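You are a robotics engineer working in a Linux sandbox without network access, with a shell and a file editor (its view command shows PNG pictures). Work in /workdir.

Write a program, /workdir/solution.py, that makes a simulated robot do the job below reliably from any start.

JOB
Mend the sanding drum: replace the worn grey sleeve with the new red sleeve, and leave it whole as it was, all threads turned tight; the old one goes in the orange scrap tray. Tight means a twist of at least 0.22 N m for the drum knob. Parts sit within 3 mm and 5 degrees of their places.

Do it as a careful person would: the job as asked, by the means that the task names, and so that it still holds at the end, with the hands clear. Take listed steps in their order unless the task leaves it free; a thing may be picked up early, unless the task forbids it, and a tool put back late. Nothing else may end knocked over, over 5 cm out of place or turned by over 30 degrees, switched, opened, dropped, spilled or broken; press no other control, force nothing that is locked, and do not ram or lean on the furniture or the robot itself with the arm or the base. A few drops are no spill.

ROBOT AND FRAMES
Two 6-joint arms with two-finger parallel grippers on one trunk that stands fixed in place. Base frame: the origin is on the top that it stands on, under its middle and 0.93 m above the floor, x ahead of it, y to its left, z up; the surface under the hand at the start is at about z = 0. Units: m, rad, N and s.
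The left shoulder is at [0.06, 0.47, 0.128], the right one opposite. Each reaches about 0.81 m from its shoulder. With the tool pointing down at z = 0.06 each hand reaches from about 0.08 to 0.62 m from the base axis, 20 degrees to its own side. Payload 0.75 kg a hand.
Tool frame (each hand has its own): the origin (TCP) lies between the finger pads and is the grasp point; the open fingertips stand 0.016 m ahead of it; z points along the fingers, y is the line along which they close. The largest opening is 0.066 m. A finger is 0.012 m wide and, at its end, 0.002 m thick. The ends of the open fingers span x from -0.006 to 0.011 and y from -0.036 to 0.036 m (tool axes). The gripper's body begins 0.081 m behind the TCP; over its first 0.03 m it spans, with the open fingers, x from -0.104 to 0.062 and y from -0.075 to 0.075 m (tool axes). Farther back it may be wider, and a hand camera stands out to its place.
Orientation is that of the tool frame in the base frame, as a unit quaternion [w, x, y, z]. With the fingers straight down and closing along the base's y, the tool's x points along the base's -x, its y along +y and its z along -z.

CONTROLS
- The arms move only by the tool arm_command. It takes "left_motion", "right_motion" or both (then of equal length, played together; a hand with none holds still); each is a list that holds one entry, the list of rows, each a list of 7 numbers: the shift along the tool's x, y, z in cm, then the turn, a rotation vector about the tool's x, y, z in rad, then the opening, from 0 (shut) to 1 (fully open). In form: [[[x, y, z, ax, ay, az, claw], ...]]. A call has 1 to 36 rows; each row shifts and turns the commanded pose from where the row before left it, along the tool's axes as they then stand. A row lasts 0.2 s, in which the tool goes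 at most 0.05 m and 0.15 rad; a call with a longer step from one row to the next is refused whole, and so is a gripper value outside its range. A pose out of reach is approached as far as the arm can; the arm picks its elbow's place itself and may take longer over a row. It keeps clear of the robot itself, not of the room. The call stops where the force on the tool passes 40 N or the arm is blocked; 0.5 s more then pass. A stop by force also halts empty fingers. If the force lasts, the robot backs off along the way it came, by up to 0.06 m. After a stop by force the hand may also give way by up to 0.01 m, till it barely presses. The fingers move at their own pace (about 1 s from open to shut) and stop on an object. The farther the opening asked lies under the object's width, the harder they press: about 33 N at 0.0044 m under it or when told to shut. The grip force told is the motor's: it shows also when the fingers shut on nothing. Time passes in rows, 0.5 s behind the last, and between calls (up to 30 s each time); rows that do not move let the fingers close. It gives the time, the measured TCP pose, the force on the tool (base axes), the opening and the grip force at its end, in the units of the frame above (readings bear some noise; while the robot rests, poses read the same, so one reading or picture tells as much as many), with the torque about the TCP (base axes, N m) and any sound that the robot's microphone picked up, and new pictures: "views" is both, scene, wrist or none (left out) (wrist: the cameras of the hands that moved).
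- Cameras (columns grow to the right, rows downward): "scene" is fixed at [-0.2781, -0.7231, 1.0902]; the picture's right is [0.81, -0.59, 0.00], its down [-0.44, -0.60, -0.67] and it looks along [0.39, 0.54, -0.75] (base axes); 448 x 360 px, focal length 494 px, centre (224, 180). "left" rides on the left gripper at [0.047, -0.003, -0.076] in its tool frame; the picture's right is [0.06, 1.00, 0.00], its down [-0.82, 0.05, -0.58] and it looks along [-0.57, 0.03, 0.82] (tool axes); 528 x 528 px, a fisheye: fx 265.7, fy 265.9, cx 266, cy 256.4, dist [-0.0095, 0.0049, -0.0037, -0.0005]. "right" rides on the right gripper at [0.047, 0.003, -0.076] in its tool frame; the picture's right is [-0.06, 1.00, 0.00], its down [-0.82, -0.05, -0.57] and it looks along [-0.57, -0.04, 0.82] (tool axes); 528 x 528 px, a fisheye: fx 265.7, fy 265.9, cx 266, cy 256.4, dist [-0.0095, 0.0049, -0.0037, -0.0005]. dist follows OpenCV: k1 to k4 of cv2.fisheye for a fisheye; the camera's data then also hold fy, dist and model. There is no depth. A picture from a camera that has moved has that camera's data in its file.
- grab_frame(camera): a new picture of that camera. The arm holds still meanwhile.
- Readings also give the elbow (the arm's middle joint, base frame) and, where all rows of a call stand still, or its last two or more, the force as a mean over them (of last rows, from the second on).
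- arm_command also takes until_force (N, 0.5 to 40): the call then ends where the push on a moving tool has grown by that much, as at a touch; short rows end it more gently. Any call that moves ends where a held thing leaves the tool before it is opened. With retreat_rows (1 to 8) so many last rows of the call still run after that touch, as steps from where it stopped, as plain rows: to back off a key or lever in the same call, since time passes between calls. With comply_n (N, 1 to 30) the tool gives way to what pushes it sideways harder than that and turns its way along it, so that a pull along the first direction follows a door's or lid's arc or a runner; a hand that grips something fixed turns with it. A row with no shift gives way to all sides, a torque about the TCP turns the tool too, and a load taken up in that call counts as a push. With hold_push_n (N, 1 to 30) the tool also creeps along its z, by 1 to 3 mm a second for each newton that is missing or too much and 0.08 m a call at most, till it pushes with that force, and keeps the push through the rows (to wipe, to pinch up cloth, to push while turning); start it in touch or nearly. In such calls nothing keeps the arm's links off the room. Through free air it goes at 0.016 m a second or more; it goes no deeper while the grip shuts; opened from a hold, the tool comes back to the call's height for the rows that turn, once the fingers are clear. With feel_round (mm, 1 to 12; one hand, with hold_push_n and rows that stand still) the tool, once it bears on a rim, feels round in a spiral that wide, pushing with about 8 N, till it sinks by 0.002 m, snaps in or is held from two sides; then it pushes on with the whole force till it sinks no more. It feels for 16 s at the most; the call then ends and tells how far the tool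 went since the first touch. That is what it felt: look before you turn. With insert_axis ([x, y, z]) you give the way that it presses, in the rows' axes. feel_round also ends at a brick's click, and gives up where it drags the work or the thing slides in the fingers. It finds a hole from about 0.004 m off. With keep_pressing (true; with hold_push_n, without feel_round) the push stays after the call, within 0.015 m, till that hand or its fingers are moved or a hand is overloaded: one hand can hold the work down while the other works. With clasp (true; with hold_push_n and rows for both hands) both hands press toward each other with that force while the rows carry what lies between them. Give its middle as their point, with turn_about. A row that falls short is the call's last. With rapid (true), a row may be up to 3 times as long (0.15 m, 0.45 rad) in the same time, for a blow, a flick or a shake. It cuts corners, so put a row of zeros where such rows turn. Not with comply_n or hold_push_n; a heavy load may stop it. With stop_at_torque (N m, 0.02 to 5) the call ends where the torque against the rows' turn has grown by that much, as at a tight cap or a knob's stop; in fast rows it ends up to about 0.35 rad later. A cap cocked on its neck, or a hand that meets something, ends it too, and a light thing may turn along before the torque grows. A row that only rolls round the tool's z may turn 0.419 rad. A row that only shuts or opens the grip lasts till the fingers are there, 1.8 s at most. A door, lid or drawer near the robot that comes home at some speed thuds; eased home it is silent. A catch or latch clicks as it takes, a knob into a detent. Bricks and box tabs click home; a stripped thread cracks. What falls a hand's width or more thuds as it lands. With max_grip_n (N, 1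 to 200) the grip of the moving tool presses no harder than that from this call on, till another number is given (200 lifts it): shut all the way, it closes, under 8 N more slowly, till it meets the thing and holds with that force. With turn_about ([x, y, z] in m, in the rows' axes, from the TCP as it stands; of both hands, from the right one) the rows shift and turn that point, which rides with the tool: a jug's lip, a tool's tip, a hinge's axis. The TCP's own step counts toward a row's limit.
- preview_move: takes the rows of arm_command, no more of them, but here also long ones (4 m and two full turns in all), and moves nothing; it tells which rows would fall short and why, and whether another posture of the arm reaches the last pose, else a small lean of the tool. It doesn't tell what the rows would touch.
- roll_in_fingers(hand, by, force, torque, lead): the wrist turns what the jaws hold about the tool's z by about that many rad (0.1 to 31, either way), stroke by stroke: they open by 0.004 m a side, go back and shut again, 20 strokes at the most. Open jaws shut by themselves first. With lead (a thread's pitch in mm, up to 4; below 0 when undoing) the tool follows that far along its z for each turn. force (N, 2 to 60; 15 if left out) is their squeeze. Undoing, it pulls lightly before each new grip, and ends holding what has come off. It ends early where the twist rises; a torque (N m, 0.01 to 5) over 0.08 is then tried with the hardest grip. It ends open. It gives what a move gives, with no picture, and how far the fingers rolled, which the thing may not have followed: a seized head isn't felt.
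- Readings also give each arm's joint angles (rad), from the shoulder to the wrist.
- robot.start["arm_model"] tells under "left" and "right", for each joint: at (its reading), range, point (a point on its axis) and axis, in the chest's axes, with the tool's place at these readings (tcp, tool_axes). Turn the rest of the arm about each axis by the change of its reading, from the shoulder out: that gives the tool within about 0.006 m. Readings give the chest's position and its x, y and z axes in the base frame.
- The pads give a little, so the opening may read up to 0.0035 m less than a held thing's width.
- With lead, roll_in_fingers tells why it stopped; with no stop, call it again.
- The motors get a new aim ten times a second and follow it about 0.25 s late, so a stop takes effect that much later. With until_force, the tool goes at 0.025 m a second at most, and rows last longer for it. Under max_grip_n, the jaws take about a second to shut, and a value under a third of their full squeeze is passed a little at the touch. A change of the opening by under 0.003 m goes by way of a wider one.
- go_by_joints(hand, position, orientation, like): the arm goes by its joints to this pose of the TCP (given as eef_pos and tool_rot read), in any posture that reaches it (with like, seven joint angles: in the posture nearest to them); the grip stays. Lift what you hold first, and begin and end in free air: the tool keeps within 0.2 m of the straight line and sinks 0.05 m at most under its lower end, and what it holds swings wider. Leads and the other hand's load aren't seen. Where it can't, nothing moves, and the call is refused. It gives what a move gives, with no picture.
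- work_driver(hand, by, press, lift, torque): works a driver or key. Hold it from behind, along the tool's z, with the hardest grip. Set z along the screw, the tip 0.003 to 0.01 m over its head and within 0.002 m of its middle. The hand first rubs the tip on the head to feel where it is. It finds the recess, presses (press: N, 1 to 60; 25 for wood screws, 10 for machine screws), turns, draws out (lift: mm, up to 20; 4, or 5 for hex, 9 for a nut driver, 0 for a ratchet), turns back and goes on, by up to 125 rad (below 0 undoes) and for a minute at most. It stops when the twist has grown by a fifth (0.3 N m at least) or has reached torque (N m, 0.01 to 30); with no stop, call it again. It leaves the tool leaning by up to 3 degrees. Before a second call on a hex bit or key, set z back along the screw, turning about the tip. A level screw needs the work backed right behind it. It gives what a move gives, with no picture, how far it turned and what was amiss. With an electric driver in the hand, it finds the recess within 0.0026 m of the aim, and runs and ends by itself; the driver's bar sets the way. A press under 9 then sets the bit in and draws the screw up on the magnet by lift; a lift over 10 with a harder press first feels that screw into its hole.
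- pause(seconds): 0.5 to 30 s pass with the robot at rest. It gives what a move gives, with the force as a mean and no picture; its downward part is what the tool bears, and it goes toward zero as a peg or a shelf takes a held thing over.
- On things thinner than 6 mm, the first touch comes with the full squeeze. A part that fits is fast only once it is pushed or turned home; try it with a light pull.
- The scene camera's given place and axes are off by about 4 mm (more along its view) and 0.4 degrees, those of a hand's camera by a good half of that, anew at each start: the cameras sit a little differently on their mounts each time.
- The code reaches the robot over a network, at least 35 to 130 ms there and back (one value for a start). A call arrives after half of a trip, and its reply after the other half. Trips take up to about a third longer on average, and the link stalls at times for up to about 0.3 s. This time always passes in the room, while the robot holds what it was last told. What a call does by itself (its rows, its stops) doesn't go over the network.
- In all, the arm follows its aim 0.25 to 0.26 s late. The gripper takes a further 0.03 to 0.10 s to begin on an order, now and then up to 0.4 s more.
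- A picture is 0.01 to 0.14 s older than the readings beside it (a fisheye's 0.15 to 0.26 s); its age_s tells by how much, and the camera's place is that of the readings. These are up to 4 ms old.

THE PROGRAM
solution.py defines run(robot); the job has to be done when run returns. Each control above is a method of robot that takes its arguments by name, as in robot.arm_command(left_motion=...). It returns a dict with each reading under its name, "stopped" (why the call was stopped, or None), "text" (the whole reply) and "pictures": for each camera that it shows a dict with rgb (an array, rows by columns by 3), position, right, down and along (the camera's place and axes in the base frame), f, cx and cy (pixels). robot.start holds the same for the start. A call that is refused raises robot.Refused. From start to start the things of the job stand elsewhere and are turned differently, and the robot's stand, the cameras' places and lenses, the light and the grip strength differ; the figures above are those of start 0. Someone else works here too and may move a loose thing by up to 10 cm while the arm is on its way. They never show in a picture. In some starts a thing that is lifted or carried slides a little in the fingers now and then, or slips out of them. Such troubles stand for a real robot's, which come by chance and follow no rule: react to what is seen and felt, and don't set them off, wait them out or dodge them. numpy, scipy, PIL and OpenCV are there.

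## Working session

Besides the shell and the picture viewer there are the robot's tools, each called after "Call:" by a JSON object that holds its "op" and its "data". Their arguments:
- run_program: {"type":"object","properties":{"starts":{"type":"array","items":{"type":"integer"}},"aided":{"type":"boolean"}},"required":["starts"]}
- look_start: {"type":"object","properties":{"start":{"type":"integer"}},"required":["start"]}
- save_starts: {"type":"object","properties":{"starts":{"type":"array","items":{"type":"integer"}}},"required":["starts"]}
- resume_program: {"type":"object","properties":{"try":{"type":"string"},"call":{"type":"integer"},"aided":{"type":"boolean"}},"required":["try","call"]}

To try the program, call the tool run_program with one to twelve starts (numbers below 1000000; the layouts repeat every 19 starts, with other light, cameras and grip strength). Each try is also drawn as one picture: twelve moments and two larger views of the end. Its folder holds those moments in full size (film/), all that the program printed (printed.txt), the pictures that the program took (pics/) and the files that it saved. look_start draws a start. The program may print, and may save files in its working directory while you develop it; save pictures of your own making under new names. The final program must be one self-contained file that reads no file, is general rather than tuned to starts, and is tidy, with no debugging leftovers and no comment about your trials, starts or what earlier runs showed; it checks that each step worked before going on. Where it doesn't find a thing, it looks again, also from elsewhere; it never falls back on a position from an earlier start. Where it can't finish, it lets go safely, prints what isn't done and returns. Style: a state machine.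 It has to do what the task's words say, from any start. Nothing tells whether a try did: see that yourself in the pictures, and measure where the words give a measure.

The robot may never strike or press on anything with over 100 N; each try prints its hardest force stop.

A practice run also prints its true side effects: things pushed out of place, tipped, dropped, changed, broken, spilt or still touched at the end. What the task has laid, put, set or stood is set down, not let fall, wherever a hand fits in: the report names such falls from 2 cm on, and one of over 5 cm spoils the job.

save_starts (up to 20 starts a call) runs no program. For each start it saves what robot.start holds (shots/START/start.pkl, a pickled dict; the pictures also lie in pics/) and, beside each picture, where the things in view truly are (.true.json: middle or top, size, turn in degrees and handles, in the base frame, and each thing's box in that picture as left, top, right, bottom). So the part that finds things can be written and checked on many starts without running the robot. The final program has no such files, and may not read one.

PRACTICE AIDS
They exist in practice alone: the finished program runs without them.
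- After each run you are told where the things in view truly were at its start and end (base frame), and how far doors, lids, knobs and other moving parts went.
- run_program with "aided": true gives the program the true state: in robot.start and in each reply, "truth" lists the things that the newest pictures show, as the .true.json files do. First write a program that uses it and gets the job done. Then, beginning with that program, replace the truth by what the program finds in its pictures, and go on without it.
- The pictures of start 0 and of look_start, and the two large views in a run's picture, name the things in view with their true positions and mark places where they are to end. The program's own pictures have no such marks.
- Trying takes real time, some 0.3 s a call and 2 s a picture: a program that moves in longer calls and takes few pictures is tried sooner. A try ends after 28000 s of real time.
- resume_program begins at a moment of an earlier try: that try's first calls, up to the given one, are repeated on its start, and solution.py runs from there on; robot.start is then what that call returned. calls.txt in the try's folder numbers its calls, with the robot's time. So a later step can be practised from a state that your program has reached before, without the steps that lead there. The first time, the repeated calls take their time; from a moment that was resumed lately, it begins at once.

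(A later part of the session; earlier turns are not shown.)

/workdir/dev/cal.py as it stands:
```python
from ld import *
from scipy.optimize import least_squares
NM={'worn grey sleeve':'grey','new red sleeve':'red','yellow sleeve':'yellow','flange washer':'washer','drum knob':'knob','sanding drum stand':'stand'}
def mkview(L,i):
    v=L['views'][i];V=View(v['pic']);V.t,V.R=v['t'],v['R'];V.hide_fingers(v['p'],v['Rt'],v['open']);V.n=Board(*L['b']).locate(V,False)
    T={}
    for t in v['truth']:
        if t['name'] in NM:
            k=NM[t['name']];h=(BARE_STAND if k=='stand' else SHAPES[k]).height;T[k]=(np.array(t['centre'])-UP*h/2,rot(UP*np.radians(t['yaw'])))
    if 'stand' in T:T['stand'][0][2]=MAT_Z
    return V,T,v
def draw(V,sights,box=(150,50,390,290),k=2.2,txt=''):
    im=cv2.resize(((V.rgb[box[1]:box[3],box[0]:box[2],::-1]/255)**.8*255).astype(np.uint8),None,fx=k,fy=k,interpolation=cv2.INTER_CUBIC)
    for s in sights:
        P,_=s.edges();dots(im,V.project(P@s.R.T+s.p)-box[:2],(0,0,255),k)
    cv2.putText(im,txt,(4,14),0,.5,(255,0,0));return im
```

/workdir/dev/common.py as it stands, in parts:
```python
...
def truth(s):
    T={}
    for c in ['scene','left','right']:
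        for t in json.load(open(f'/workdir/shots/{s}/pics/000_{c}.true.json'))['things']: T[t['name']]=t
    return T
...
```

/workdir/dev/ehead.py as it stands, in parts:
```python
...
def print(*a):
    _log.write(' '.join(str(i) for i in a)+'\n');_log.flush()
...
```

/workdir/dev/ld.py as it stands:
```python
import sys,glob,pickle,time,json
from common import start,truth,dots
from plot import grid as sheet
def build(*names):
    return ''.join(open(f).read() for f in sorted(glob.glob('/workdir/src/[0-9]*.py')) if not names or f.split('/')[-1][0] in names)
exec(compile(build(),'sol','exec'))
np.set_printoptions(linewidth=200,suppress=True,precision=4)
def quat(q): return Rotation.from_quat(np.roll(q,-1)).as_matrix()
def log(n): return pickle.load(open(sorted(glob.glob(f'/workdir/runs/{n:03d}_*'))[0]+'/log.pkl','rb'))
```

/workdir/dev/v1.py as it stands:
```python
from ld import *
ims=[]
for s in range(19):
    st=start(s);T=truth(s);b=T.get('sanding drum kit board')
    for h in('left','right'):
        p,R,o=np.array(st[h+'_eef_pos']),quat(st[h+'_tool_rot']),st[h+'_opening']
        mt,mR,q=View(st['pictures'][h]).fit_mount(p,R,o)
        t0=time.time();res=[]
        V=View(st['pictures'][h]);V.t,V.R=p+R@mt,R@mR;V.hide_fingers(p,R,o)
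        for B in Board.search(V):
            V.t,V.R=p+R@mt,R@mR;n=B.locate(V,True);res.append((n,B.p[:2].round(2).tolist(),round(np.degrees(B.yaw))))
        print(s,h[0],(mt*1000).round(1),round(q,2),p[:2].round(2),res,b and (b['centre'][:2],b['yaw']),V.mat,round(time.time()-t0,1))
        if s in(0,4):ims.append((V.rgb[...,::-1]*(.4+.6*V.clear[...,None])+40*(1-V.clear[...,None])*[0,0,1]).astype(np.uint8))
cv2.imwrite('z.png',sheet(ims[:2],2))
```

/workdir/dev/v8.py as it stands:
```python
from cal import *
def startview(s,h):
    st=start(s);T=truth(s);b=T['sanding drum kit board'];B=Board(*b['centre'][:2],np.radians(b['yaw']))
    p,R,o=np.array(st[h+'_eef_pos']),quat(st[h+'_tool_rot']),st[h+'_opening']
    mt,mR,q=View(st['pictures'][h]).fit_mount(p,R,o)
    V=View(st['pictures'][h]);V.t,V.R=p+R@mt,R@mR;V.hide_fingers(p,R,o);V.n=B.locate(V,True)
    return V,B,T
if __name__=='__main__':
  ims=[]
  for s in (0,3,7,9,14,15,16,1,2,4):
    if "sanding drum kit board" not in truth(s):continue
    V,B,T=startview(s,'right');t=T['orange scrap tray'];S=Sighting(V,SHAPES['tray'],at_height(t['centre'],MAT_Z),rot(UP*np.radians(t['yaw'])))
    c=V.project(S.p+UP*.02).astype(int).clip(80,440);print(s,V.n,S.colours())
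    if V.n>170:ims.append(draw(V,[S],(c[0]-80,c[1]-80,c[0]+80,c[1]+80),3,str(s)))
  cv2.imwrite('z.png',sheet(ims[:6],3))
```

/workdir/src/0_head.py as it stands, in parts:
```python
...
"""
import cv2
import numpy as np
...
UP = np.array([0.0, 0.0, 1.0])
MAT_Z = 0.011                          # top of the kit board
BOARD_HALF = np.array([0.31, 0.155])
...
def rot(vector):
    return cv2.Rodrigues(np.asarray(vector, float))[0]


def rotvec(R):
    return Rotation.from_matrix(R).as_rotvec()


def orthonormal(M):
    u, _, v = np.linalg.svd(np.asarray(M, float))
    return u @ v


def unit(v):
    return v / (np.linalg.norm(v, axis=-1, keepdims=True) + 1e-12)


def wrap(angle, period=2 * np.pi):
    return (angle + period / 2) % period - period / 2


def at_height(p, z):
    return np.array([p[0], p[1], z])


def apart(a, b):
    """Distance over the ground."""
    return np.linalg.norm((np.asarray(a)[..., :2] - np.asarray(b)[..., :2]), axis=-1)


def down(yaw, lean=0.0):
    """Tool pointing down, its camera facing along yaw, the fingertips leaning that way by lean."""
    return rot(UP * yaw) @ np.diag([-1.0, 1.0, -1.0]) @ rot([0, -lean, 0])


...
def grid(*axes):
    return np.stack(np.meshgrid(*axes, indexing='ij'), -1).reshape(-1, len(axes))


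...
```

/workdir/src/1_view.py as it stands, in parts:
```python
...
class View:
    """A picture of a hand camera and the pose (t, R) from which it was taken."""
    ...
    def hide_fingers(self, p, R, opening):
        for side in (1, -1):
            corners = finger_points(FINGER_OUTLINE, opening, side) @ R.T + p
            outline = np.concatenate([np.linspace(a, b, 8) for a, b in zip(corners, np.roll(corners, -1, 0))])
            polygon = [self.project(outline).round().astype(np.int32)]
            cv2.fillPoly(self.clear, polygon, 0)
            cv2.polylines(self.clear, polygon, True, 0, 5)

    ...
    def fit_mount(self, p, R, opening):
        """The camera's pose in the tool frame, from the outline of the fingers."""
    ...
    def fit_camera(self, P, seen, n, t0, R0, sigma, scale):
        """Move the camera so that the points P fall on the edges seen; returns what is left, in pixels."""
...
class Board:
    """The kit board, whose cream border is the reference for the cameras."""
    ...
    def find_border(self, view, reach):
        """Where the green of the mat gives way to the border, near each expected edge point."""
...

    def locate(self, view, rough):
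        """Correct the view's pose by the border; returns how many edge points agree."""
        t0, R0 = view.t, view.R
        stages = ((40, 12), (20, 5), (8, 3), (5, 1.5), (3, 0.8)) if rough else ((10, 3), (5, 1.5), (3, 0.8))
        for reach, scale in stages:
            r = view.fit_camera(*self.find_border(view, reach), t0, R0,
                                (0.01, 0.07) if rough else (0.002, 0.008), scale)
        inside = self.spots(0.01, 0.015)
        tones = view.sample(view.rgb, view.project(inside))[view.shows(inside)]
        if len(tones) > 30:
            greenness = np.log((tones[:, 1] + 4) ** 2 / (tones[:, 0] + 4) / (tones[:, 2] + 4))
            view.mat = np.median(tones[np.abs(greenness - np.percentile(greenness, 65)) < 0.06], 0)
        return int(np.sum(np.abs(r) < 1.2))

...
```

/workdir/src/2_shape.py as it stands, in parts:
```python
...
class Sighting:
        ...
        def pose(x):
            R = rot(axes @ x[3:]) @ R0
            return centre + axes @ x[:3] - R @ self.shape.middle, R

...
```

```bash
cd /workdir && cat > src/3_arm.py <<'E'


# ---------------------------------------------------------------- arms

class Trouble(Exception):
    """A step did not go as it should."""


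class Arm:
    """One arm and its camera. Its true pose is the pose read plus an offset that the pictures measure."""

    JOINTS = [0, 1, 3, 4, 5, 6]
    TRAIL = np.array([0.004, 0.021, 0.006, 0.004, 0.005, 0.004])   # of each joint behind its aim
    STRETCH = 0.599                     # longest way from shoulder to wrist that is used
    ROLL_LIMIT = 2.95
    WIDEST = 0.066

    def __init__(self, robot, side):
        self.robot, self.side = robot, side
        self.sign = 1 if side == 'left' else -1
        model, chest = robot.start['arm_model'][side], np.array(robot.start['chest position'])
        self.zero, self.axes, self.points = (np.array(model[key])[self.JOINTS] for key in ('at', 'axis', 'point'))
        self.axes, self.points = unit(self.axes), self.points + chest
        self.tcp, self.tool = model['tcp'] + chest, orthonormal(np.transpose(model['tool_axes']))
        self.shoulder, self.wrist = self.points[1], (self.points[4] - self.tcp) @ self.tool
        self.read(robot.start)
        self.aim, self.trail, self.claw = self.q, self.TRAIL, 1.0
        self.shift, self.twist = np.zeros(3), np.zeros(3)          # the offset, in the arm's upright plane
        self.mounts, self.located_at = [], None

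    def read(self, reply):
        self.q = np.array(reply[self.side + '_joint angles'])[self.JOINTS]
        self.read_p = np.array(reply[self.side + '_eef_pos'])
        self.read_R = Rotation.from_quat(np.roll(reply[self.side + '_tool_rot'], -1)).as_matrix()
        self.opening = reply[self.side + '_opening']
        self.torque = abs(np.dot(reply[self.side + '_torque'], self.read_R[:, 2]))

    def bearing(self, p):
        return np.arctan2(p[..., 1] - self.shoulder[1], p[..., 0] - self.shoulder[0])

    def plane(self, p):
        return rot(UP * self.bearing(p))

    @property
    def p(self):
        return self.read_p + self.plane(self.read_p) @ self.shift

    @property
    def R(self):
        return rot(self.plane(self.read_p) @ self.twist) @ self.read_R

    # kinematics

    def forward(self, q):
        """The tool's pose and the Jacobian at these joint angles."""
        R, t, axes, points = np.eye(3), np.zeros(3), [], []
        for axis, point, angle in zip(self.axes, self.points, q - self.zero):
            axes.append(R @ axis)
            points.append(R @ point + t)
            turn = rot(axis * angle)
            t, R = t + R @ (point - turn @ point), R @ turn
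        p, axes = R @ self.tcp + t, np.array(axes)
        return p, R @ self.tool, np.vstack([np.cross(axes, p - points).T, axes.T])

    def inverse(self, p, R, q):
        for _ in range(40):
            now_p, now_R, J = self.forward(q)
            error = np.r_[p - now_p, rotvec(R @ now_R.T)]
            if np.abs(error).max() < 1e-5:
                return q
            step = np.linalg.solve(J.T @ J + 1e-6 * np.eye(6), J.T @ error)
            q = q + step * min(1, 0.3 / np.abs(step).max())
            q[2] = max(q[2], 0.1)
        raise Trouble('a pose is out of reach')

    def spare(self, p, R):
        """How much farther the arm could stretch at this pose (or at these points)."""
        plane = self.plane(p.reshape(-1, 3).mean(0))
        wrist = p - plane @ self.shift + rot(-plane @ self.twist) @ R @ self.wrist
        return self.STRETCH - np.linalg.norm(wrist - self.shoulder, axis=-1)

    def joints_for(self, p, R, q):
        """Joint angles near q for a true pose; where the arm is too short, the tool leans outward."""
        plane = self.plane(p)
        for lean in np.arange(0, 0.9, 0.005):
            leaning = rot(-plane[:, 1] * lean) @ R
            if self.spare(p, leaning) >= 0:
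                break
        model_p, model_R, _ = self.forward(self.q)
        return self.inverse(p - plane @ self.shift + model_p - self.read_p,
                            rot(-plane @ self.twist) @ leaning @ self.read_R.T @ model_R, q)

    # motion

    def send(self, rows, **options):
        """Play rows of shifts and turns; returns why the arm stopped short, or None."""
        for first in range(0, len(rows), 36):
            motion = [[*map(float, row), self.claw] for row in rows[first:first + 36]]
            reply = self.robot.arm_command(**{self.side + '_motion': [motion]}, **options)
            self.read(reply)
            if reply['stopped']:
                self.aim = self.q
                return reply['stopped']
        return None

    def move(self, *poses, step=0.025, touching=False):
        """Go through these poses in straight lines, slowing down before each."""
        path, p0, R0 = [self.q], self.p, self.R
        for p, R in poses:
            M = R0.T @ R
            roll = np.arctan2(M[1, 0] - M[0, 1], M[0, 0] + M[1, 1])
            swing = rotvec(M @ rot(-UP * roll))
            last_joint = path[-1][5] - roll - self.bearing(p) + self.bearing(p0)
            roll += last_joint - wrap(last_joint)
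            n = int(max(np.linalg.norm(p - p0) / step, np.hypot(np.linalg.norm(swing), roll) / 0.12)) + 1
            for u in np.r_[np.arange(1, n), [n - 0.4, n - 0.12, n] if n > 2 else n] / n:
                path.append(self.joints_for(p0 + (p - p0) * u, R0 @ rot(swing * u) @ rot(UP * roll * u), path[-1]))
            p0, R0 = p, R
        self.follow(path[1:], touching)

    def follow(self, path, touching):
        """Lead each joint along the path by as much as its friction will hold it back."""
        start = reached = self.q
        before = lead = self.aim - self.q
        way, run, aims = np.zeros(6), np.zeros(6), [self.aim]
        for q in path:
            moves = np.abs(q - reached) > 0.0012
            new_way = np.where(moves, np.sign(q - reached), way)
            run = np.where(new_way == way, run, 0) + np.abs(q - reached) * moves
            way, reached = new_way, np.where(moves, q, reached)
            lead = np.where(moves, way * self.trail, lead)
            aims.append(reached + lead)
        poses, rows = [self.forward(q)[:2] for q in aims], []
        for (a, A), (b, B) in zip(poses, poses[1:]):
            turn = rotvec(A.T @ B)
            n = int(max(np.linalg.norm(b - a) / 0.048, np.linalg.norm(turn) / 0.148)) + 1
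            rows += [np.r_[(b - a) @ A @ rot(turn * k / n) * 100, turn] / n for k in range(n)]
        stopped = self.send(rows + [np.zeros(6)])
        if stopped:
            raise Trouble(f'the {self.side} arm stopped: {stopped}')
        lead = aims[-1] - self.q
        if not touching:
            slid = (run > 0.006) & (np.abs(self.q - start) > 0.002)
            learnt = np.clip(self.trail + 0.25 * (way * lead - self.trail), 0.5 * self.TRAIL, 1.8 * self.TRAIL)
            self.trail = np.where(slid & (way * before < -0.6 * self.trail), learnt, self.trail)
            lead = np.where(slid, way * self.trail, np.clip(lead, -self.trail, self.trail))
        self.aim = self.q + lead

    def settle(self, p, R, within=0.0007, tries=5):
        """Correct the pose in small moves till the readings agree with it."""
        for _ in range(tries):
            turn = np.linalg.norm(rotvec(self.R @ R.T)) if self.spare(p, R) > 0 else 0
            if apart(self.p, p) < within and abs(self.p[2] - p[2]) < 0.0015 and turn < 0.015:
                return
            self.move((p, R), step=0.01)

    def roll(self, angle, step=0.4, **options):
        """Turn about the fingers, clockwise seen from behind them; returns why it stopped short, or None."""
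        n = int(abs(angle) / step) + 1
        self.aim = self.aim - [0, 0, 0, 0, 0, angle]
        return self.send([np.r_[np.zeros(5), angle / n]] * n + [np.zeros(6)], **options)

    def wait(self, rows=3):
        self.send([np.zeros(6)] * rows)

    def jaws(self, width):
        self.claw = min(width / self.WIDEST, 1.0)
        self.wait()
        if self.opening < width - 0.003:
            self.wait()
        self.aim = self.q + np.clip(self.aim - self.q, -self.trail, self.trail)

    # camera

    def snap(self):
        reply = self.robot.grab_frame(camera=self.side)
        self.read(reply)
        return reply['pictures'][self.side]

    def calibrate(self, picture):
        """Find how the camera sits on the hand; the fingers must be open and empty."""
        self.mounts.append(View(picture).fit_mount(self.read_p, self.read_R, self.opening))
        best = max(quality for _, _, quality in self.mounts)
        good = [(t, R) for t, R, quality in self.mounts if quality > best - 0.1]
        self.mount_t = np.median([t for t, _ in good], 0)
        self.mount_R = orthonormal(np.median([R for _, R in good], 0))

    def view_from(self, picture, p, R, opening):
        view = View(picture)
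        view.t, view.R = p + R @ self.mount_t, R @ self.mount_R
        view.hide_fingers(p, R, opening)
        return view

    def tool_in(self, view):
        R = view.R @ self.mount_R.T
        return view.t - R @ self.mount_t, R

    def adopt(self, view, read_p, read_R):
        """Take the offset from a located view and the readings that went with it."""
        (p, R), plane = self.tool_in(view), self.plane(read_p)
        self.shift, self.twist = (p - read_p) @ plane, rotvec(R @ read_R.T) @ plane
        self.located_at = read_p

    def look(self, board):
        """A new view, located against the board; the arm's offset is renewed from it."""
        picture = self.snap()
        view = self.view_from(picture, self.p, self.R, self.opening)
        guess = view.t, view.R
        doubt = 0.008 + 0.1 * np.linalg.norm(self.read_p - self.located_at)
        if board.locate(view, min(doubt, 0.04)) >= 25:
            self.adopt(view, self.read_p, self.read_R)
        else:
            view.t, view.R = guess
        return view
E
python - <<'E'
s=open('src/1_view.py').read()
i=s.index('    def locate(self, view, rough)');j=s.index('        inside = self.spots(0.01, 0.015)')
s=s[:i]+'''    def locate(self, view, doubt):
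        """Correct the view's pose, whose turn is in doubt by so much; returns how many edge points agree."""
        t0, R0 = view.t, view.R
        for reach, scale in ((40, 12), (20, 5), (10, 3), (5, 1.5), (3, 0.8)):
            if reach <= 1300 * doubt:
                r = view.fit_camera(*self.find_border(view, reach), t0, R0, (0.001 + doubt / 8, doubt), scale)
'''+s[j:]
open('src/1_view.py','w').write(s)
E
sed -i 's/locate(V,True)/locate(V,.07)/; s/locate(V,False)/locate(V,.008)/' dev/v8.py dev/cal.py dev/v1.py
cat > src/4_plan.py <<'E'


# ---------------------------------------------------------------- where and how to take hold

PINCH = np.array([0.002, 0.0, 0.012])   # the point of the tool that goes onto a part's axis
TRAVEL_Z = 0.215                        # the hand clears the drum here, also with a sleeve in it

# For each part: height of the pinch point, its width in the fingers, and the opening to come and go with.
Hold = namedtuple('Hold', 'height width opening')
HOLDS = {**dict.fromkeys(SLEEVES, Hold(0.027, 0.0495, 0.066)),
         'washer': Hold(0.0105, 0.024, 0.042), 'knob': Hold(0.017, 0.0345, 0.056)}

# One carrying of a part: the arm, its lean, its yaw at both ends, and where to ('stand', 'tray' or a point).
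Leg = namedtuple('Leg', 'cost arm lean yaw_from yaw_to to')

HAND = np.concatenate([
    grid([-0.003, 0.008], [-0.036, 0.036], [0.017]),
    grid([-0.014, 0.015], [-0.049, 0.049], [-0.015]),
    grid([-0.026, 0.021], [-0.065, -0.035, 0.035, 0.065], [-0.046]),
    grid([0.03, 0.065], [-0.02, 0.02], [-0.06]),
    grid(np.linspace(-0.104, 0.062, 7), np.linspace(-0.075, 0.075, 6), [-0.081])])


def grasp_point(name, p, R):
    """Where the TCP must be, with the tool turned as R, to hold the part that stands at p."""
    return p + UP * HOLDS[name].height - R @ (PINCH * [name != 'knob', 1, 1])


class Planner:
    """Chooses the arm, the hold and any stop on the way for carrying one part."""

    YAWS = np.radians(np.arange(-120, 121, 15))
    BLOCKS = {'stand': ((0.062, 0.015), (0.027, 0.15)), 'tray': ((0.072, 0.028),),
              'washer': ((0.026, 0.012),), 'knob': ((0.022, 0.023),),
              **dict.fromkeys(SLEEVES, ((0.026, 0.038),))}         # radius and height

    def __init__(self, arms, board, things, name):
        self.arms, self.board, self.name = arms, board, name
        self.things = {key: pose[0] for key, pose in things.items() if key != name}
        self.leans = (0.0, 0.15, 0.3, 0.45, 0.6) if name in SLEEVES else (0.0, 0.15, 0.3)
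        spots = board.spots(0.02, 0.04)
        room = {'stand': 0.11, 'tray': 0.115}
        self.spots = spots[np.all([apart(spots, p) > room.get(key, 0.085) for key, p in self.things.items()], 0)]

    def clearance(self, tcps, R, within):
        """The hand's least distance from the other things, the robot's mast and what stands behind the board."""
        X = tcps[:, None] + HAND @ R.T
        beyond = (X - self.board.p) @ self.board.R[:, 1] * np.sign(self.board.R[0, 1]) - BOARD_HALF[1]
        gaps = [apart(X, np.zeros(2)) - 0.045, 0.02 + 0.55 * X[..., 2] - beyond]
        gaps += [np.maximum(apart(X, p) - radius, X[..., 2] - p[2] - height)
                 for key, p in self.things.items() if key != within for radius, height in self.BLOCKS[key]]
        return np.min(gaps, (0, 2))

    def costs(self, points, within=None):
        """For each arm and lean: the cost of holding the part at each of the points, and the best yaw."""
        table = {}
        for lean in self.leans:
            rows = {arm: [] for arm in self.arms}
            for yaw in self.YAWS:
                R = down(yaw, lean)
                tcps = grasp_point(self.name, points, R)
                gap = self.clearance(tcps, R, within)
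                common = 3 * lean + 0.4 * abs(yaw) + 40 * np.maximum(0.025 - gap, 0) + 100 * (gap < 0.003)
                for arm in self.arms:
                    if within == 'stand':
                        spare = arm.spare(at_height(tcps[0], 0.17)[None], R)
                        cost = common + 5 * lean + 100 * (lean > (0.3 if self.name in SLEEVES else 0))
                    else:
                        spare = arm.spare(tcps + UP * 0.03, R)
                        cost = common + 100 * (spare < 0.005)
                    rows[arm].append(cost + 50 * np.maximum(0.025 - spare, 0)
                                     + 100 * (np.abs(wrap(yaw - arm.bearing(points))) > 2.4))
            for arm in self.arms:
                table[arm, lean] = np.min(rows[arm], 0), self.YAWS[np.argmin(rows[arm], 0)]
        return table

    def route(self, source, goal, direct=True, held=None):
        """The first leg of the best way; source and goal are each a point and the thing it lies within.

        Without direct, the part is to wait on the board first. held is the arm and lean that have it now.
        """
        start, end = (self.costs(p[None], within) for p, within in (source, goal))
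        if held:
            start = {held: ([0.0], [0.0])}
        legs = [Leg(start[key][0][0] + end[key][0][0], *key, start[key][1][0], end[key][1][0], goal[1])
                for key in start if direct]
        if len(self.spots) and min([leg.cost for leg in legs] + [np.inf]) > 2:
            stop = self.costs(self.spots)
            onward = np.min([stop[key][0] + end[key][0] for key in end], 0) + 2 + apart(self.spots, goal[0])
            if not direct:
                onward = onward - 1.5 * np.minimum(np.abs(self.spots[:, 1]), 0.2)
            for key in start:
                cost = start[key][0][0] + stop[key][0] + onward
                k = cost.argmin()
                legs.append(Leg(cost[k], *key, start[key][1][0], stop[key][1][k], self.spots[k]))
        best = min(legs, key=lambda leg: leg.cost, default=None)
        if best is None or best.cost > 90:
            raise Trouble(f'there is no way to carry the {self.name}')
        return best
E
sed -i 's/^import cv2$/from collections import namedtuple\n\nimport cv2/' src/0_head.py
cd dev && cat > p1.py <<'E'
from ld import *
class Rb: pass
for s in range(19):
    rb=Rb();rb.start=start(s);T=truth(s)
    if 'sanding drum kit board' not in T or 'new red sleeve' not in T or 'orange scrap tray' not in T: print(s,'incomplete',list(T));continue
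    b=T['sanding drum kit board'];B=Board(*b['centre'][:2],np.radians(b['yaw']));arms=[Arm(rb,h) for h in('left','right')]
    th={k:(at_height(T[n]['centre'],MAT_Z),np.eye(3)) for k,n in(('stand','sanding drum stand'),('red','new red sleeve'),('tray','orange scrap tray'))}
    S=th['stand'][0];out=[];t0=time.time()
    def go(name,src,goal,direct=True):
        for k in range(3):
            L=Planner(arms,B,th,name).route(src,goal,direct)
            out.append(f"{name[:3]}:{L.arm.side[0]}{L.lean:g} {np.degrees(L.yaw_from):.0f}>{np.degrees(L.yaw_to):.0f} {L.to if isinstance(L.to,str) else L.to[:2].round(2)} c{L.cost:.1f}")
            if isinstance(L.to,str):
                th.pop(name,None);return
            th[name]=(L.to,None);src=(L.to,None)
            if not direct:return
    try:
        for n,l in(('knob',3),('washer',2),('yellow',1)):go(n,(S+UP*SEATS[l],'stand'),(S+UP*SEATS[l],'stand'),False)
        go('grey',(S+UP*SEATS[0],'stand'),(th['tray'][0]+UP*.004,'tray'))
        for l,n in enumerate(('red','yellow','washer','knob')):go(n,(th[n][0],None),(S+UP*SEATS[l],'stand'))
    except Trouble as e: out.append(str(e))
    print(s,S[:2],round(time.time()-t0,1),'\n    '+' | '.join(out))
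E
python p1.py
```

```text
0 [ 0.276 -0.001] 1.3 
    kno:l0 0>0 [0.27 0.21] c1.9 | was:r0 0>0 [ 0.34 -0.19] c1.9 | yel:l0 0>0 [0.17 0.2 ] c1.9 | gre:r0 0>0 tray c0.0 | red:l0 0>0 stand c0.4 | yel:l0 0>0 stand c0.0 | was:r0 0>0 stand c0.0 | kno:l0 0>0 stand c0.0
1 incomplete ['sanding drum stand', 'new red sleeve', 'yellow sleeve', 'flange washer', 'drum knob', 'worn grey sleeve', 'scrap', 'long cardboard box', 'orange scrap tray']
2 [ 0.374 -0.027] 1.3 
    kno:r0 0>0 [ 0.39 -0.19] c3.9 | was:r0 0>0 [ 0.38 -0.29] c4.1 | yel:r0 0>0 [ 0.2  -0.11] c4.2 | gre:r0 0>0 tray c1.1 | red:l0 0>0 stand c3.1 | yel:r0 0>0 stand c1.1 | was:r0 0>0 stand c1.1 | kno:r0 0>0 stand c1.0
3 [ 0.266 -0.056] 1.6 
    kno:r0 0>0 [ 0.39 -0.19] c1.9 | was:r0 0>0 [ 0.38 -0.1 ] c2.0 | yel:r0 0>0 [0.15 0.07] c2.1 | gre:r0 0>0 tray c0.0 | red:l0 0>0 stand c2.1 | yel:r0 0>0 stand c0.0 | was:r0 0>0 stand c0.0 | kno:r0 0>0 stand c0.0
4 [0.353 0.065] 1.7 
    kno:l0 0>0 [0.26 0.19] c1.9 | was:l0 0>0 [0.18 0.22] c1.9 | yel:l0 0>0 [0.29 0.28] c1.9 | gre:l0 0>0 [0.19 0.06] c2.2 | gre:r0 0>0 tray c0.0 | red:l0 0>0 stand c0.0 | yel:l0 0>0 stand c0.0 | was:l0 0>0 stand c0.0 | kno:l0 0>0 stand c0.0
5 [ 0.38  -0.182] 1.6 
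    kno:r0 0>0 [ 0.47 -0.3 ] c1.9 | was:r0 0>0 [ 0.46 -0.41] c1.9 | yel:r0 0>0 [ 0.33 -0.04] c2.1 | gre:r0 0>0 tray c0.0 | red:l0 0>0 [ 0.24 -0.05] c2.4 | red:r0 0>0 stand c0.0 | yel:r0 0>0 stand c0.0 | was:r0 0>0 stand c0.0 | kno:r0 0>0 stand c0.0
6 [ 0.318 -0.123] 1.6 
    kno:r0 0>0 [ 0.34 -0.27] c1.8 | was:r0 0>0 [ 0.15 -0.14] c2.0 | yel:r0 0>0 [0.27 0.03] c2.1 | gre:r0 0>0 tray c0.0 | red:l0 0>0 [ 0.15 -0.04] c2.2 | red:r0 0>0 stand c0.0 | yel:r0 0>0 stand c0.0 | was:r0 0>0 stand c0.0 | kno:r0 0>0 stand c0.0
7 [0.273 0.013] 1.3 
    kno:l0 0>0 [0.3  0.19] c1.9 | was:l0 0>0 [0.4  0.19] c1.9 | yel:l0 0>0 [0.26 0.27] c2.0 | gre:r0 0>0 tray c0.4 | red:l0 0>0 stand c0.0 | yel:l0 0>0 stand c0.0 | was:l0 0>0 stand c0.0 | kno:l0 0>0 stand c0.0
8 [ 0.275 -0.12 ] 1.5 
    kno:r0 0>0 [ 0.34 -0.26] c1.9 | was:r0 0>0 [0.27 0.04] c2.1 | yel:r0 0>0 [0.17 0.03] c2.1 | gre:r0 0>0 tray c0.0 | red:l0 0>-15 [ 0.35 -0.  ] c2.3 | red:r0 -15>0 stand c0.1 | yel:r0 0>0 stand c0.0 | was:r0 0>0 stand c0.0 | kno:r0 0>0 stand c0.0
9 [ 0.282 -0.033] 1.2 
    kno:r0 0>0 [ 0.38 -0.19] c1.9 | was:r0 0>0 [ 0.39 -0.09] c2.0 | yel:r0 0>-45 [ 0.17 -0.11] c2.6 | gre:r0 0>0 tray c0.0 | red:l0 0>0 stand c1.4 | yel:r0 -45>0 stand c0.3 | was:r0 0>0 stand c0.0 | kno:r0 0>0 stand c0.0
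10 [0.257 0.017] 1.1 
    kno:l0 0>0 [0.23 0.2 ] c1.9 | was:l0 0>0 [0.16 0.15] c1.9 | yel:l0 0>0 [0.37 0.23] c1.9 | gre:r0 0>0 tray c0.2 | red:l0 0>0 stand c0.0 | yel:l0 0>0 stand c0.0 | was:l0 0>0 stand c0.0 | kno:l0 0>0 stand c0.0
11 [ 0.289 -0.001] 1.6 
    kno:r0 0>0 [ 0.34 -0.2 ] c2.0 | was:l0 0>0 [0.32 0.2 ] c2.3 | yel:l0 0>0 [0.27 0.13] c2.3 | gre:r0 0>0 tray c0.1 | red:l0 0>0 stand c0.2 | yel:l0 0>0 stand c0.2 | was:l0 0>0 stand c0.2 | kno:r0 0>0 stand c0.1
12 incomplete ['sanding drum stand', 'new red sleeve', 'yellow sleeve', 'flange washer', 'drum knob', 'worn grey sleeve', 'scrap', 'orange scrap tray', 'spare bar lamp']
13 [ 0.34  -0.064] 1.9 
    kno:r0 0>0 [ 0.32 -0.19] c1.8 | was:r0 0>0 [ 0.22 -0.2 ] c1.9 | yel:r0 0>0 [ 0.41 -0.22] c1.9 | gre:r0 0>0 tray c0.0 | red:r0 0>0 stand c0.7 | yel:r0 0>0 stand c0.0 | was:r0 0>0 stand c0.0 | kno:r0 0>0 stand c0.0
14 [ 0.264 -0.058] 2.1 
    kno:r0 0>0 [ 0.3  -0.21] c1.9 | was:r0 0>0 [ 0.31 -0.31] c2.0 | yel:r0 0>0 [0.14 0.07] c2.1 | gre:r0 0>0 tray c0.0 | red:l0 0>0 stand c2.1 | yel:r0 0>0 stand c0.0 | was:r0 0>0 stand c0.0 | kno:r0 0>0 stand c0.0
15 [0.283 0.025] 1.6 
    kno:l0 0>0 [0.24 0.19] c1.9 | was:l0 0>0 [0.4  0.24] c1.9 | yel:l0 0>0 [0.39 0.14] c2.0 | gre:r0 0>0 tray c1.1 | red:l0 0>0 stand c0.0 | yel:l0 0>0 stand c0.0 | was:l0 0>0 stand c0.0 | kno:l0 0>0 stand c0.0
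16 [0.371 0.067] 2.0 
    kno:l0 0>0 [0.38 0.2 ] c1.8 | was:l0 0>0 [0.28 0.22] c1.9 | yel:l0 0>0 [0.42 0.28] c1.9 | gre:l0 0>0 [ 0.22 -0.05] c2.1 | gre:r0 0>0 tray c0.0 | red:l0 -15>0 stand c0.1 | yel:l0 0>0 stand c0.0 | was:l0 0>0 stand c0.0 | kno:l0 0>0 stand c0.0
17 [ 0.294 -0.045] 1.9 
    kno:r0 0>0 [ 0.41 -0.21] c1.9 | was:r0 0>0 [0.15 0.07] c2.1 | yel:r0 0>0 [ 0.41 -0.1 ] c2.0 | gre:r0 0>0 tray c0.0 | red:l0 0>0 stand c2.1 | yel:r0 0>0 stand c0.0 | was:r0 0>0 stand c0.0 | kno:r0 0>0 stand c0.0
18 [ 0.174 -0.021] 1.6 
    kno:l0 0>0 [0.12 0.2 ] c1.9 | was:r0 0>0 [ 0.35 -0.2 ] c2.0 | yel:r0 0>0 [ 0.16 -0.16] c1.9 | gre:r0 0>0 tray c0.0 | red:l0 0>0 stand c0.0 | yel:r0 0>0 stand c0.0 | was:r0 0>0 stand c0.0 | kno:l0 0>0 stand c0.0
```

```bash
cd /workdir && grep -h "lag" runs/013_start7/log.txt | cut -c1-110 | sed -n 8,48p; grep -h -i "stop" runs/*/log.txt runs/*/printed.txt | cut -c1-220 | sort | uniq -c | sort -rn | head -12; tail -30 runs/011_start7/log.txt | cut -c1-330
```

```text
    7 -0.8 lag -0.008 [-0.07 -0.06 -0.07 -0.07 -0.06] -0.066 0.0344 []
    8 -0.9 lag -0.013 [-0.11 -0.05 -0.12 -0.07 -0.09] -0.088 0.0344 []
    9 -1.0 lag -0.005 [-0.06 -0.04 -0.08 -0.08 -0.06] -0.064 0.0344 []
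    10 -0.9 lag 0.009 [0.03 0.08 0.05 0.01 0.09] 0.052 0.0344 []
    11 -0.8 lag 0.008 [0.11 0.05 0.07 0.08 0.1 ] 0.082 0.0344 []
    12 -0.7 lag 0.009 [0.07 0.05 0.05 0.06 0.05] 0.056 0.0344 []
    13 -0.6 lag 0.0 [0.08 0.06 0.11 0.07 0.08] 0.08 0.0344 []
    14 -0.5 lag 0.006 [0.13 0.08 0.03 0.06 0.08] 0.076 0.0344 []
    15 -0.4 lag 0.008 [0.12 0.06 0.1  0.12 0.06] 0.092 0.0344 []
    16 -0.3 lag 0.007 [0.14 0.1  0.06 0.11 0.09] 0.1 0.0344 []
    17 -0.2 lag 0.006 [0.14 0.09 0.08 0.09 0.1 ] 0.1 0.0344 []
    18 -0.1 lag 0.006 [0.12 0.09 0.08 0.09 0.05] 0.086 0.0344 []
    19 -0.0 lag 0.009 [0.07 0.06 0.06 0.08 0.08] 0.07 0.0344 []
    20 0.1 lag 0.007 [0.21 0.14 0.12 0.12 0.09] 0.136 0.0344 []
    21 0.2 lag 0.011 [0.14 0.1  0.1  0.1  0.09] 0.106 0.0344 []
    22 0.3 lag 0.015 [0.14 0.12 0.12 0.06 0.06] 0.1 0.0344 []
    23 0.4 lag 0.009 [0.17 0.12 0.1  0.08 0.08] 0.11 0.0344 []
    24 0.5 lag 0.008 [0.19 0.12 0.1  0.05 0.08] 0.108 0.0344 []
    25 0.6 lag 0.008 [0.21 0.12 0.08 0.05 0.1 ] 0.112 0.0344 []
    26 0.7 lag 0.009 [0.24 0.11 0.12 0.16 0.09] 0.144 0.0344 []
    27 0.8 lag 0.013 [0.19 0.11 0.14 0.1  0.1 ] 0.128 0.0344 []
    28 0.9 lag 0.01 [0.23 0.15 0.12 0.1  0.12] 0.144 0.0344 []
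    29 1.0 lag 0.016 [0.2  0.16 0.14 0.08 0.12] 0.14 0.0344 []
    30 1.1 lag 0.016 [0.29 0.18 0.12 0.15 0.13] 0.174 0.0344 []
    31 1.2 lag 0.013 [0.28 0.31 0.26 0.18 0.16] 0.238 0.0344 []
    32 1.3 lag 0.014 [0.33 0.23 0.19 0.13 0.14] 0.204 0.0344 []
    33 1.4 lag 0.014 [0.38 0.29 0.18 0.18 0.12] 0.23 0.0344 []
    34 1.5 lag 0.016 [0.44 0.32 0.22 0.18 0.16] 0.264 0.0344 []
    35 1.6 lag 0.022 [0.49 0.33 0.24 0.21 0.21] 0.296 0.0344 []
    36 1.7 lag 0.021 [0.54 0.37 0.29 0.25 0.22] 0.334 0.0344 []
    37 1.8 lag 0.021 [0.6  0.45 0.35 0.3  0.29] 0.398 0.0344 []
    38 1.9 lag 0.025 [0.65 0.51 0.4  0.33 0.26] 0.43 0.0344 []
    39 2.0 lag 0.033 [0.74 0.59 0.39 0.36 0.35] 0.486 0.0348 []
    40 2.1 lag 0.037 [0.85 0.71 0.63 0.51 0.44] 0.628 0.0345 []
    41 2.2 lag 0.032 [0.92 0.75 0.61 0.5  0.46] 0.648 0.0348 []
    42 2.3 lag 0.034 [0.77 0.64 0.53 0.46 0.35] 0.55 0.0358 []
    43 2.4 lag 0.038 [0.86 0.69 0.59 0.49 0.4 ] 0.606 0.0364 []
    44 2.5 lag 0.042 [0.88 0.74 0.62 0.51 0.47] 0.644 0.0369 []
    45 2.6 lag 0.038 [0.86 0.69 0.57 0.48 0.47] 0.614 0.0373 []
    46 2.7 lag 0.044 [1.04 0.86 0.68 0.59 0.53] 0.74 0.0379 []
    47 2.8 lag 0.046 [1.08 0.96 0.78 0.7  0.62] 0.828 0.0381 []
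      2 STOP stopped in row 5 (left hand): the arm was blocked (hand on the other arm); the commanded pose is now the measured one
      2 STOP stopped in row 4 (left hand): the arm was blocked (hand on the other arm); the commanded pose is now the measured one
      1 {'stopped': None, 'text': 'right hand would fall short: row 1 (row 1: joint 5 at its end (1 is at the shoulder); short by 0.287 m and 0.0 rad; no clear posture reaches the last pose from here)', 'right hand would fall sh
      1 {'stopped': None, 'text': 'every row is in reach', 'every row is in reach': '', 'pictures': {}}
      1 stops so far: 2, the hardest at 41 N
      1 stopped: the force on the tool changed by as much as was asked; the commanded pose is now the measured one
      1 stopped in row 4 (left hand): the torque grew by the amount asked; the commanded pose is now the measured one
      1 stopped in row 10 (left hand): the torque grew by the amount asked; the commanded pose is now the measured one
      1 dict_keys(['stopped', 'text', 'time', 'left_eef_pos', 'left_tool_rot', 'left_wrist_force', 'left_mean force', 'left_torque', 'left_opening', 'left_grasp_force', 'left_joint angles', 'left_elbow', 'right_eef_pos', 'right_
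      1 STOP stopped in row 8 (left hand): the arm was blocked (hand on the other arm); the commanded pose is now the measured one
      1 STOP stopped in row 6 (left hand): the force on the tool passed its limit at 40 N (the readings are from after the stop); the commanded pose is now the measured one
      1 STOP stopped in row 4 (left hand): the torque grew by the amount asked; the commanded pose is now the measured one
    [0.2723 0.0378 0.1633] [-1.4  2.8  0.5] [-0.21  0.12  0.22] 0.0345 [1.101 0.412 1.216 0.051 1.48  0.841] None
[49] more l 138 0.19 p [0.2726 0.0381 0.1636] tilt [ 0.7 -0.8] dt [3.9 1.4 1.1] [ 2.2 -2.4 -1.3] o 0.0345 F [-1.4  2.8  0.5] [('drumsta', [0.272, 0.038, 0.079], -77.0, 0), ('drumkno', [0.272, 0.038, 0.146], 104.0, 0)]
    [0.2724 0.0381 0.1637] [0.4 0.4 0.5] [-0.19  0.12  0.22] 0.0345 [1.101 0.412 1.216 0.051 1.48  0.768] None
[50] more l 145 0.17 p [0.2731 0.0391 0.1639] tilt [ 0.6 -0.8] dt [4.6 2.4 1.3] [ 2.1 -2.3 -1.3] o 0.0345 F [0.4 0.4 0.5] [('drumsta', [0.272, 0.038, 0.079], -77.0, 0), ('drumkno', [0.272, 0.038, 0.146], 100.0, 0)]
    [0.273  0.039  0.1639] [-1.8  2.1  0.4] [-0.21  0.09  0.26] 0.0345 [1.101 0.412 1.216 0.051 1.48  0.682] None
[51] more l 152 0.11 p [0.273  0.0392 0.164 ] tilt [ 0.6 -0.9] dt [4.6 2.6 1.4] [ 2.1 -2.3 -1.3] o 0.0345 F [-1.8  2.1  0.4] [('drumsta', [0.272, 0.038, 0.079], -77.0, 0), ('drumkno', [0.272, 0.038, 0.146], 95.0, 0)]
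time: 316.4
left_eef_pos: [0.2684, 0.0366, 0.1626]
left_tool_rot: [-0.009, 0.206, 0.978, -0.028]
left_wrist_force: [-1.8, 2.1, 0.4]
left_mean force: [-0.49, 1.88, -0.02]
left_torque: [-0.21, 0.09, 0.26]
left_opening: 0.0345
left_grasp_force: 23.6
left_joint angles: [1.101, 0.412, 0.0, 1.216, 0.051, 1.48, 0.682]
left_elbow: [0.1381, 0.3131, 0.3797]
right_eef_pos: [0.2783, -0.1513, 0.1593]
right_tool_rot: [-0.281, 0.669, -0.616, -0.307]
right_wrist_force: [0.6, 0.2, -0.2]
right_mean force: [-0.01, 0.04, 0.07]
right_torque: [-0.01, -0.01, 0.01]
right_opening: 0.066
right_grasp_force: 0.2
right_joint angles: [0.628, -0.122, 0.0, 2.19, 1.03, 0.859, -1.655]
right_elbow: [0.0782, -0.456, 0.4322]
left joints allow a turn about the tool's z of: [3.665, -2.269]
chest position: [-0.0001, -0.0, 0.1279]
chest axes: [[1.0, 0.0, 0.0], [0.0, 1.0, 0.0], [0.0, 0.0, 1.0]]
[52] open l 170 0.13 p [0.2723 0.0398 0.164 ] tilt [ 0.5 -0.6] dt [4.4 2.5 1.3] [ 2.1 -2.4 -1.3] o 0.0543 F [-2.6  5.6 -2.8] [('drumsta', [0.272, 0.038, 0.079], -77.0, 0), ('drumkno', [0.272, 0.038, 0.146], 95.0, 0)]
[53] end l 214 0.17 p [0.2715 0.0375 0.2129] tilt [ 0.1 -0.1] dt [3.6 1.6 1.2] [ 2.  -2.5 -0.9] o 0.0543 F [-5.3  9.7 -4.8] [('drumsta', [0.272, 0.038, 0.079], -77.0, 0), ('drumkno', [0.272, 0.038, 0.146], 95.0, 0)]
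```

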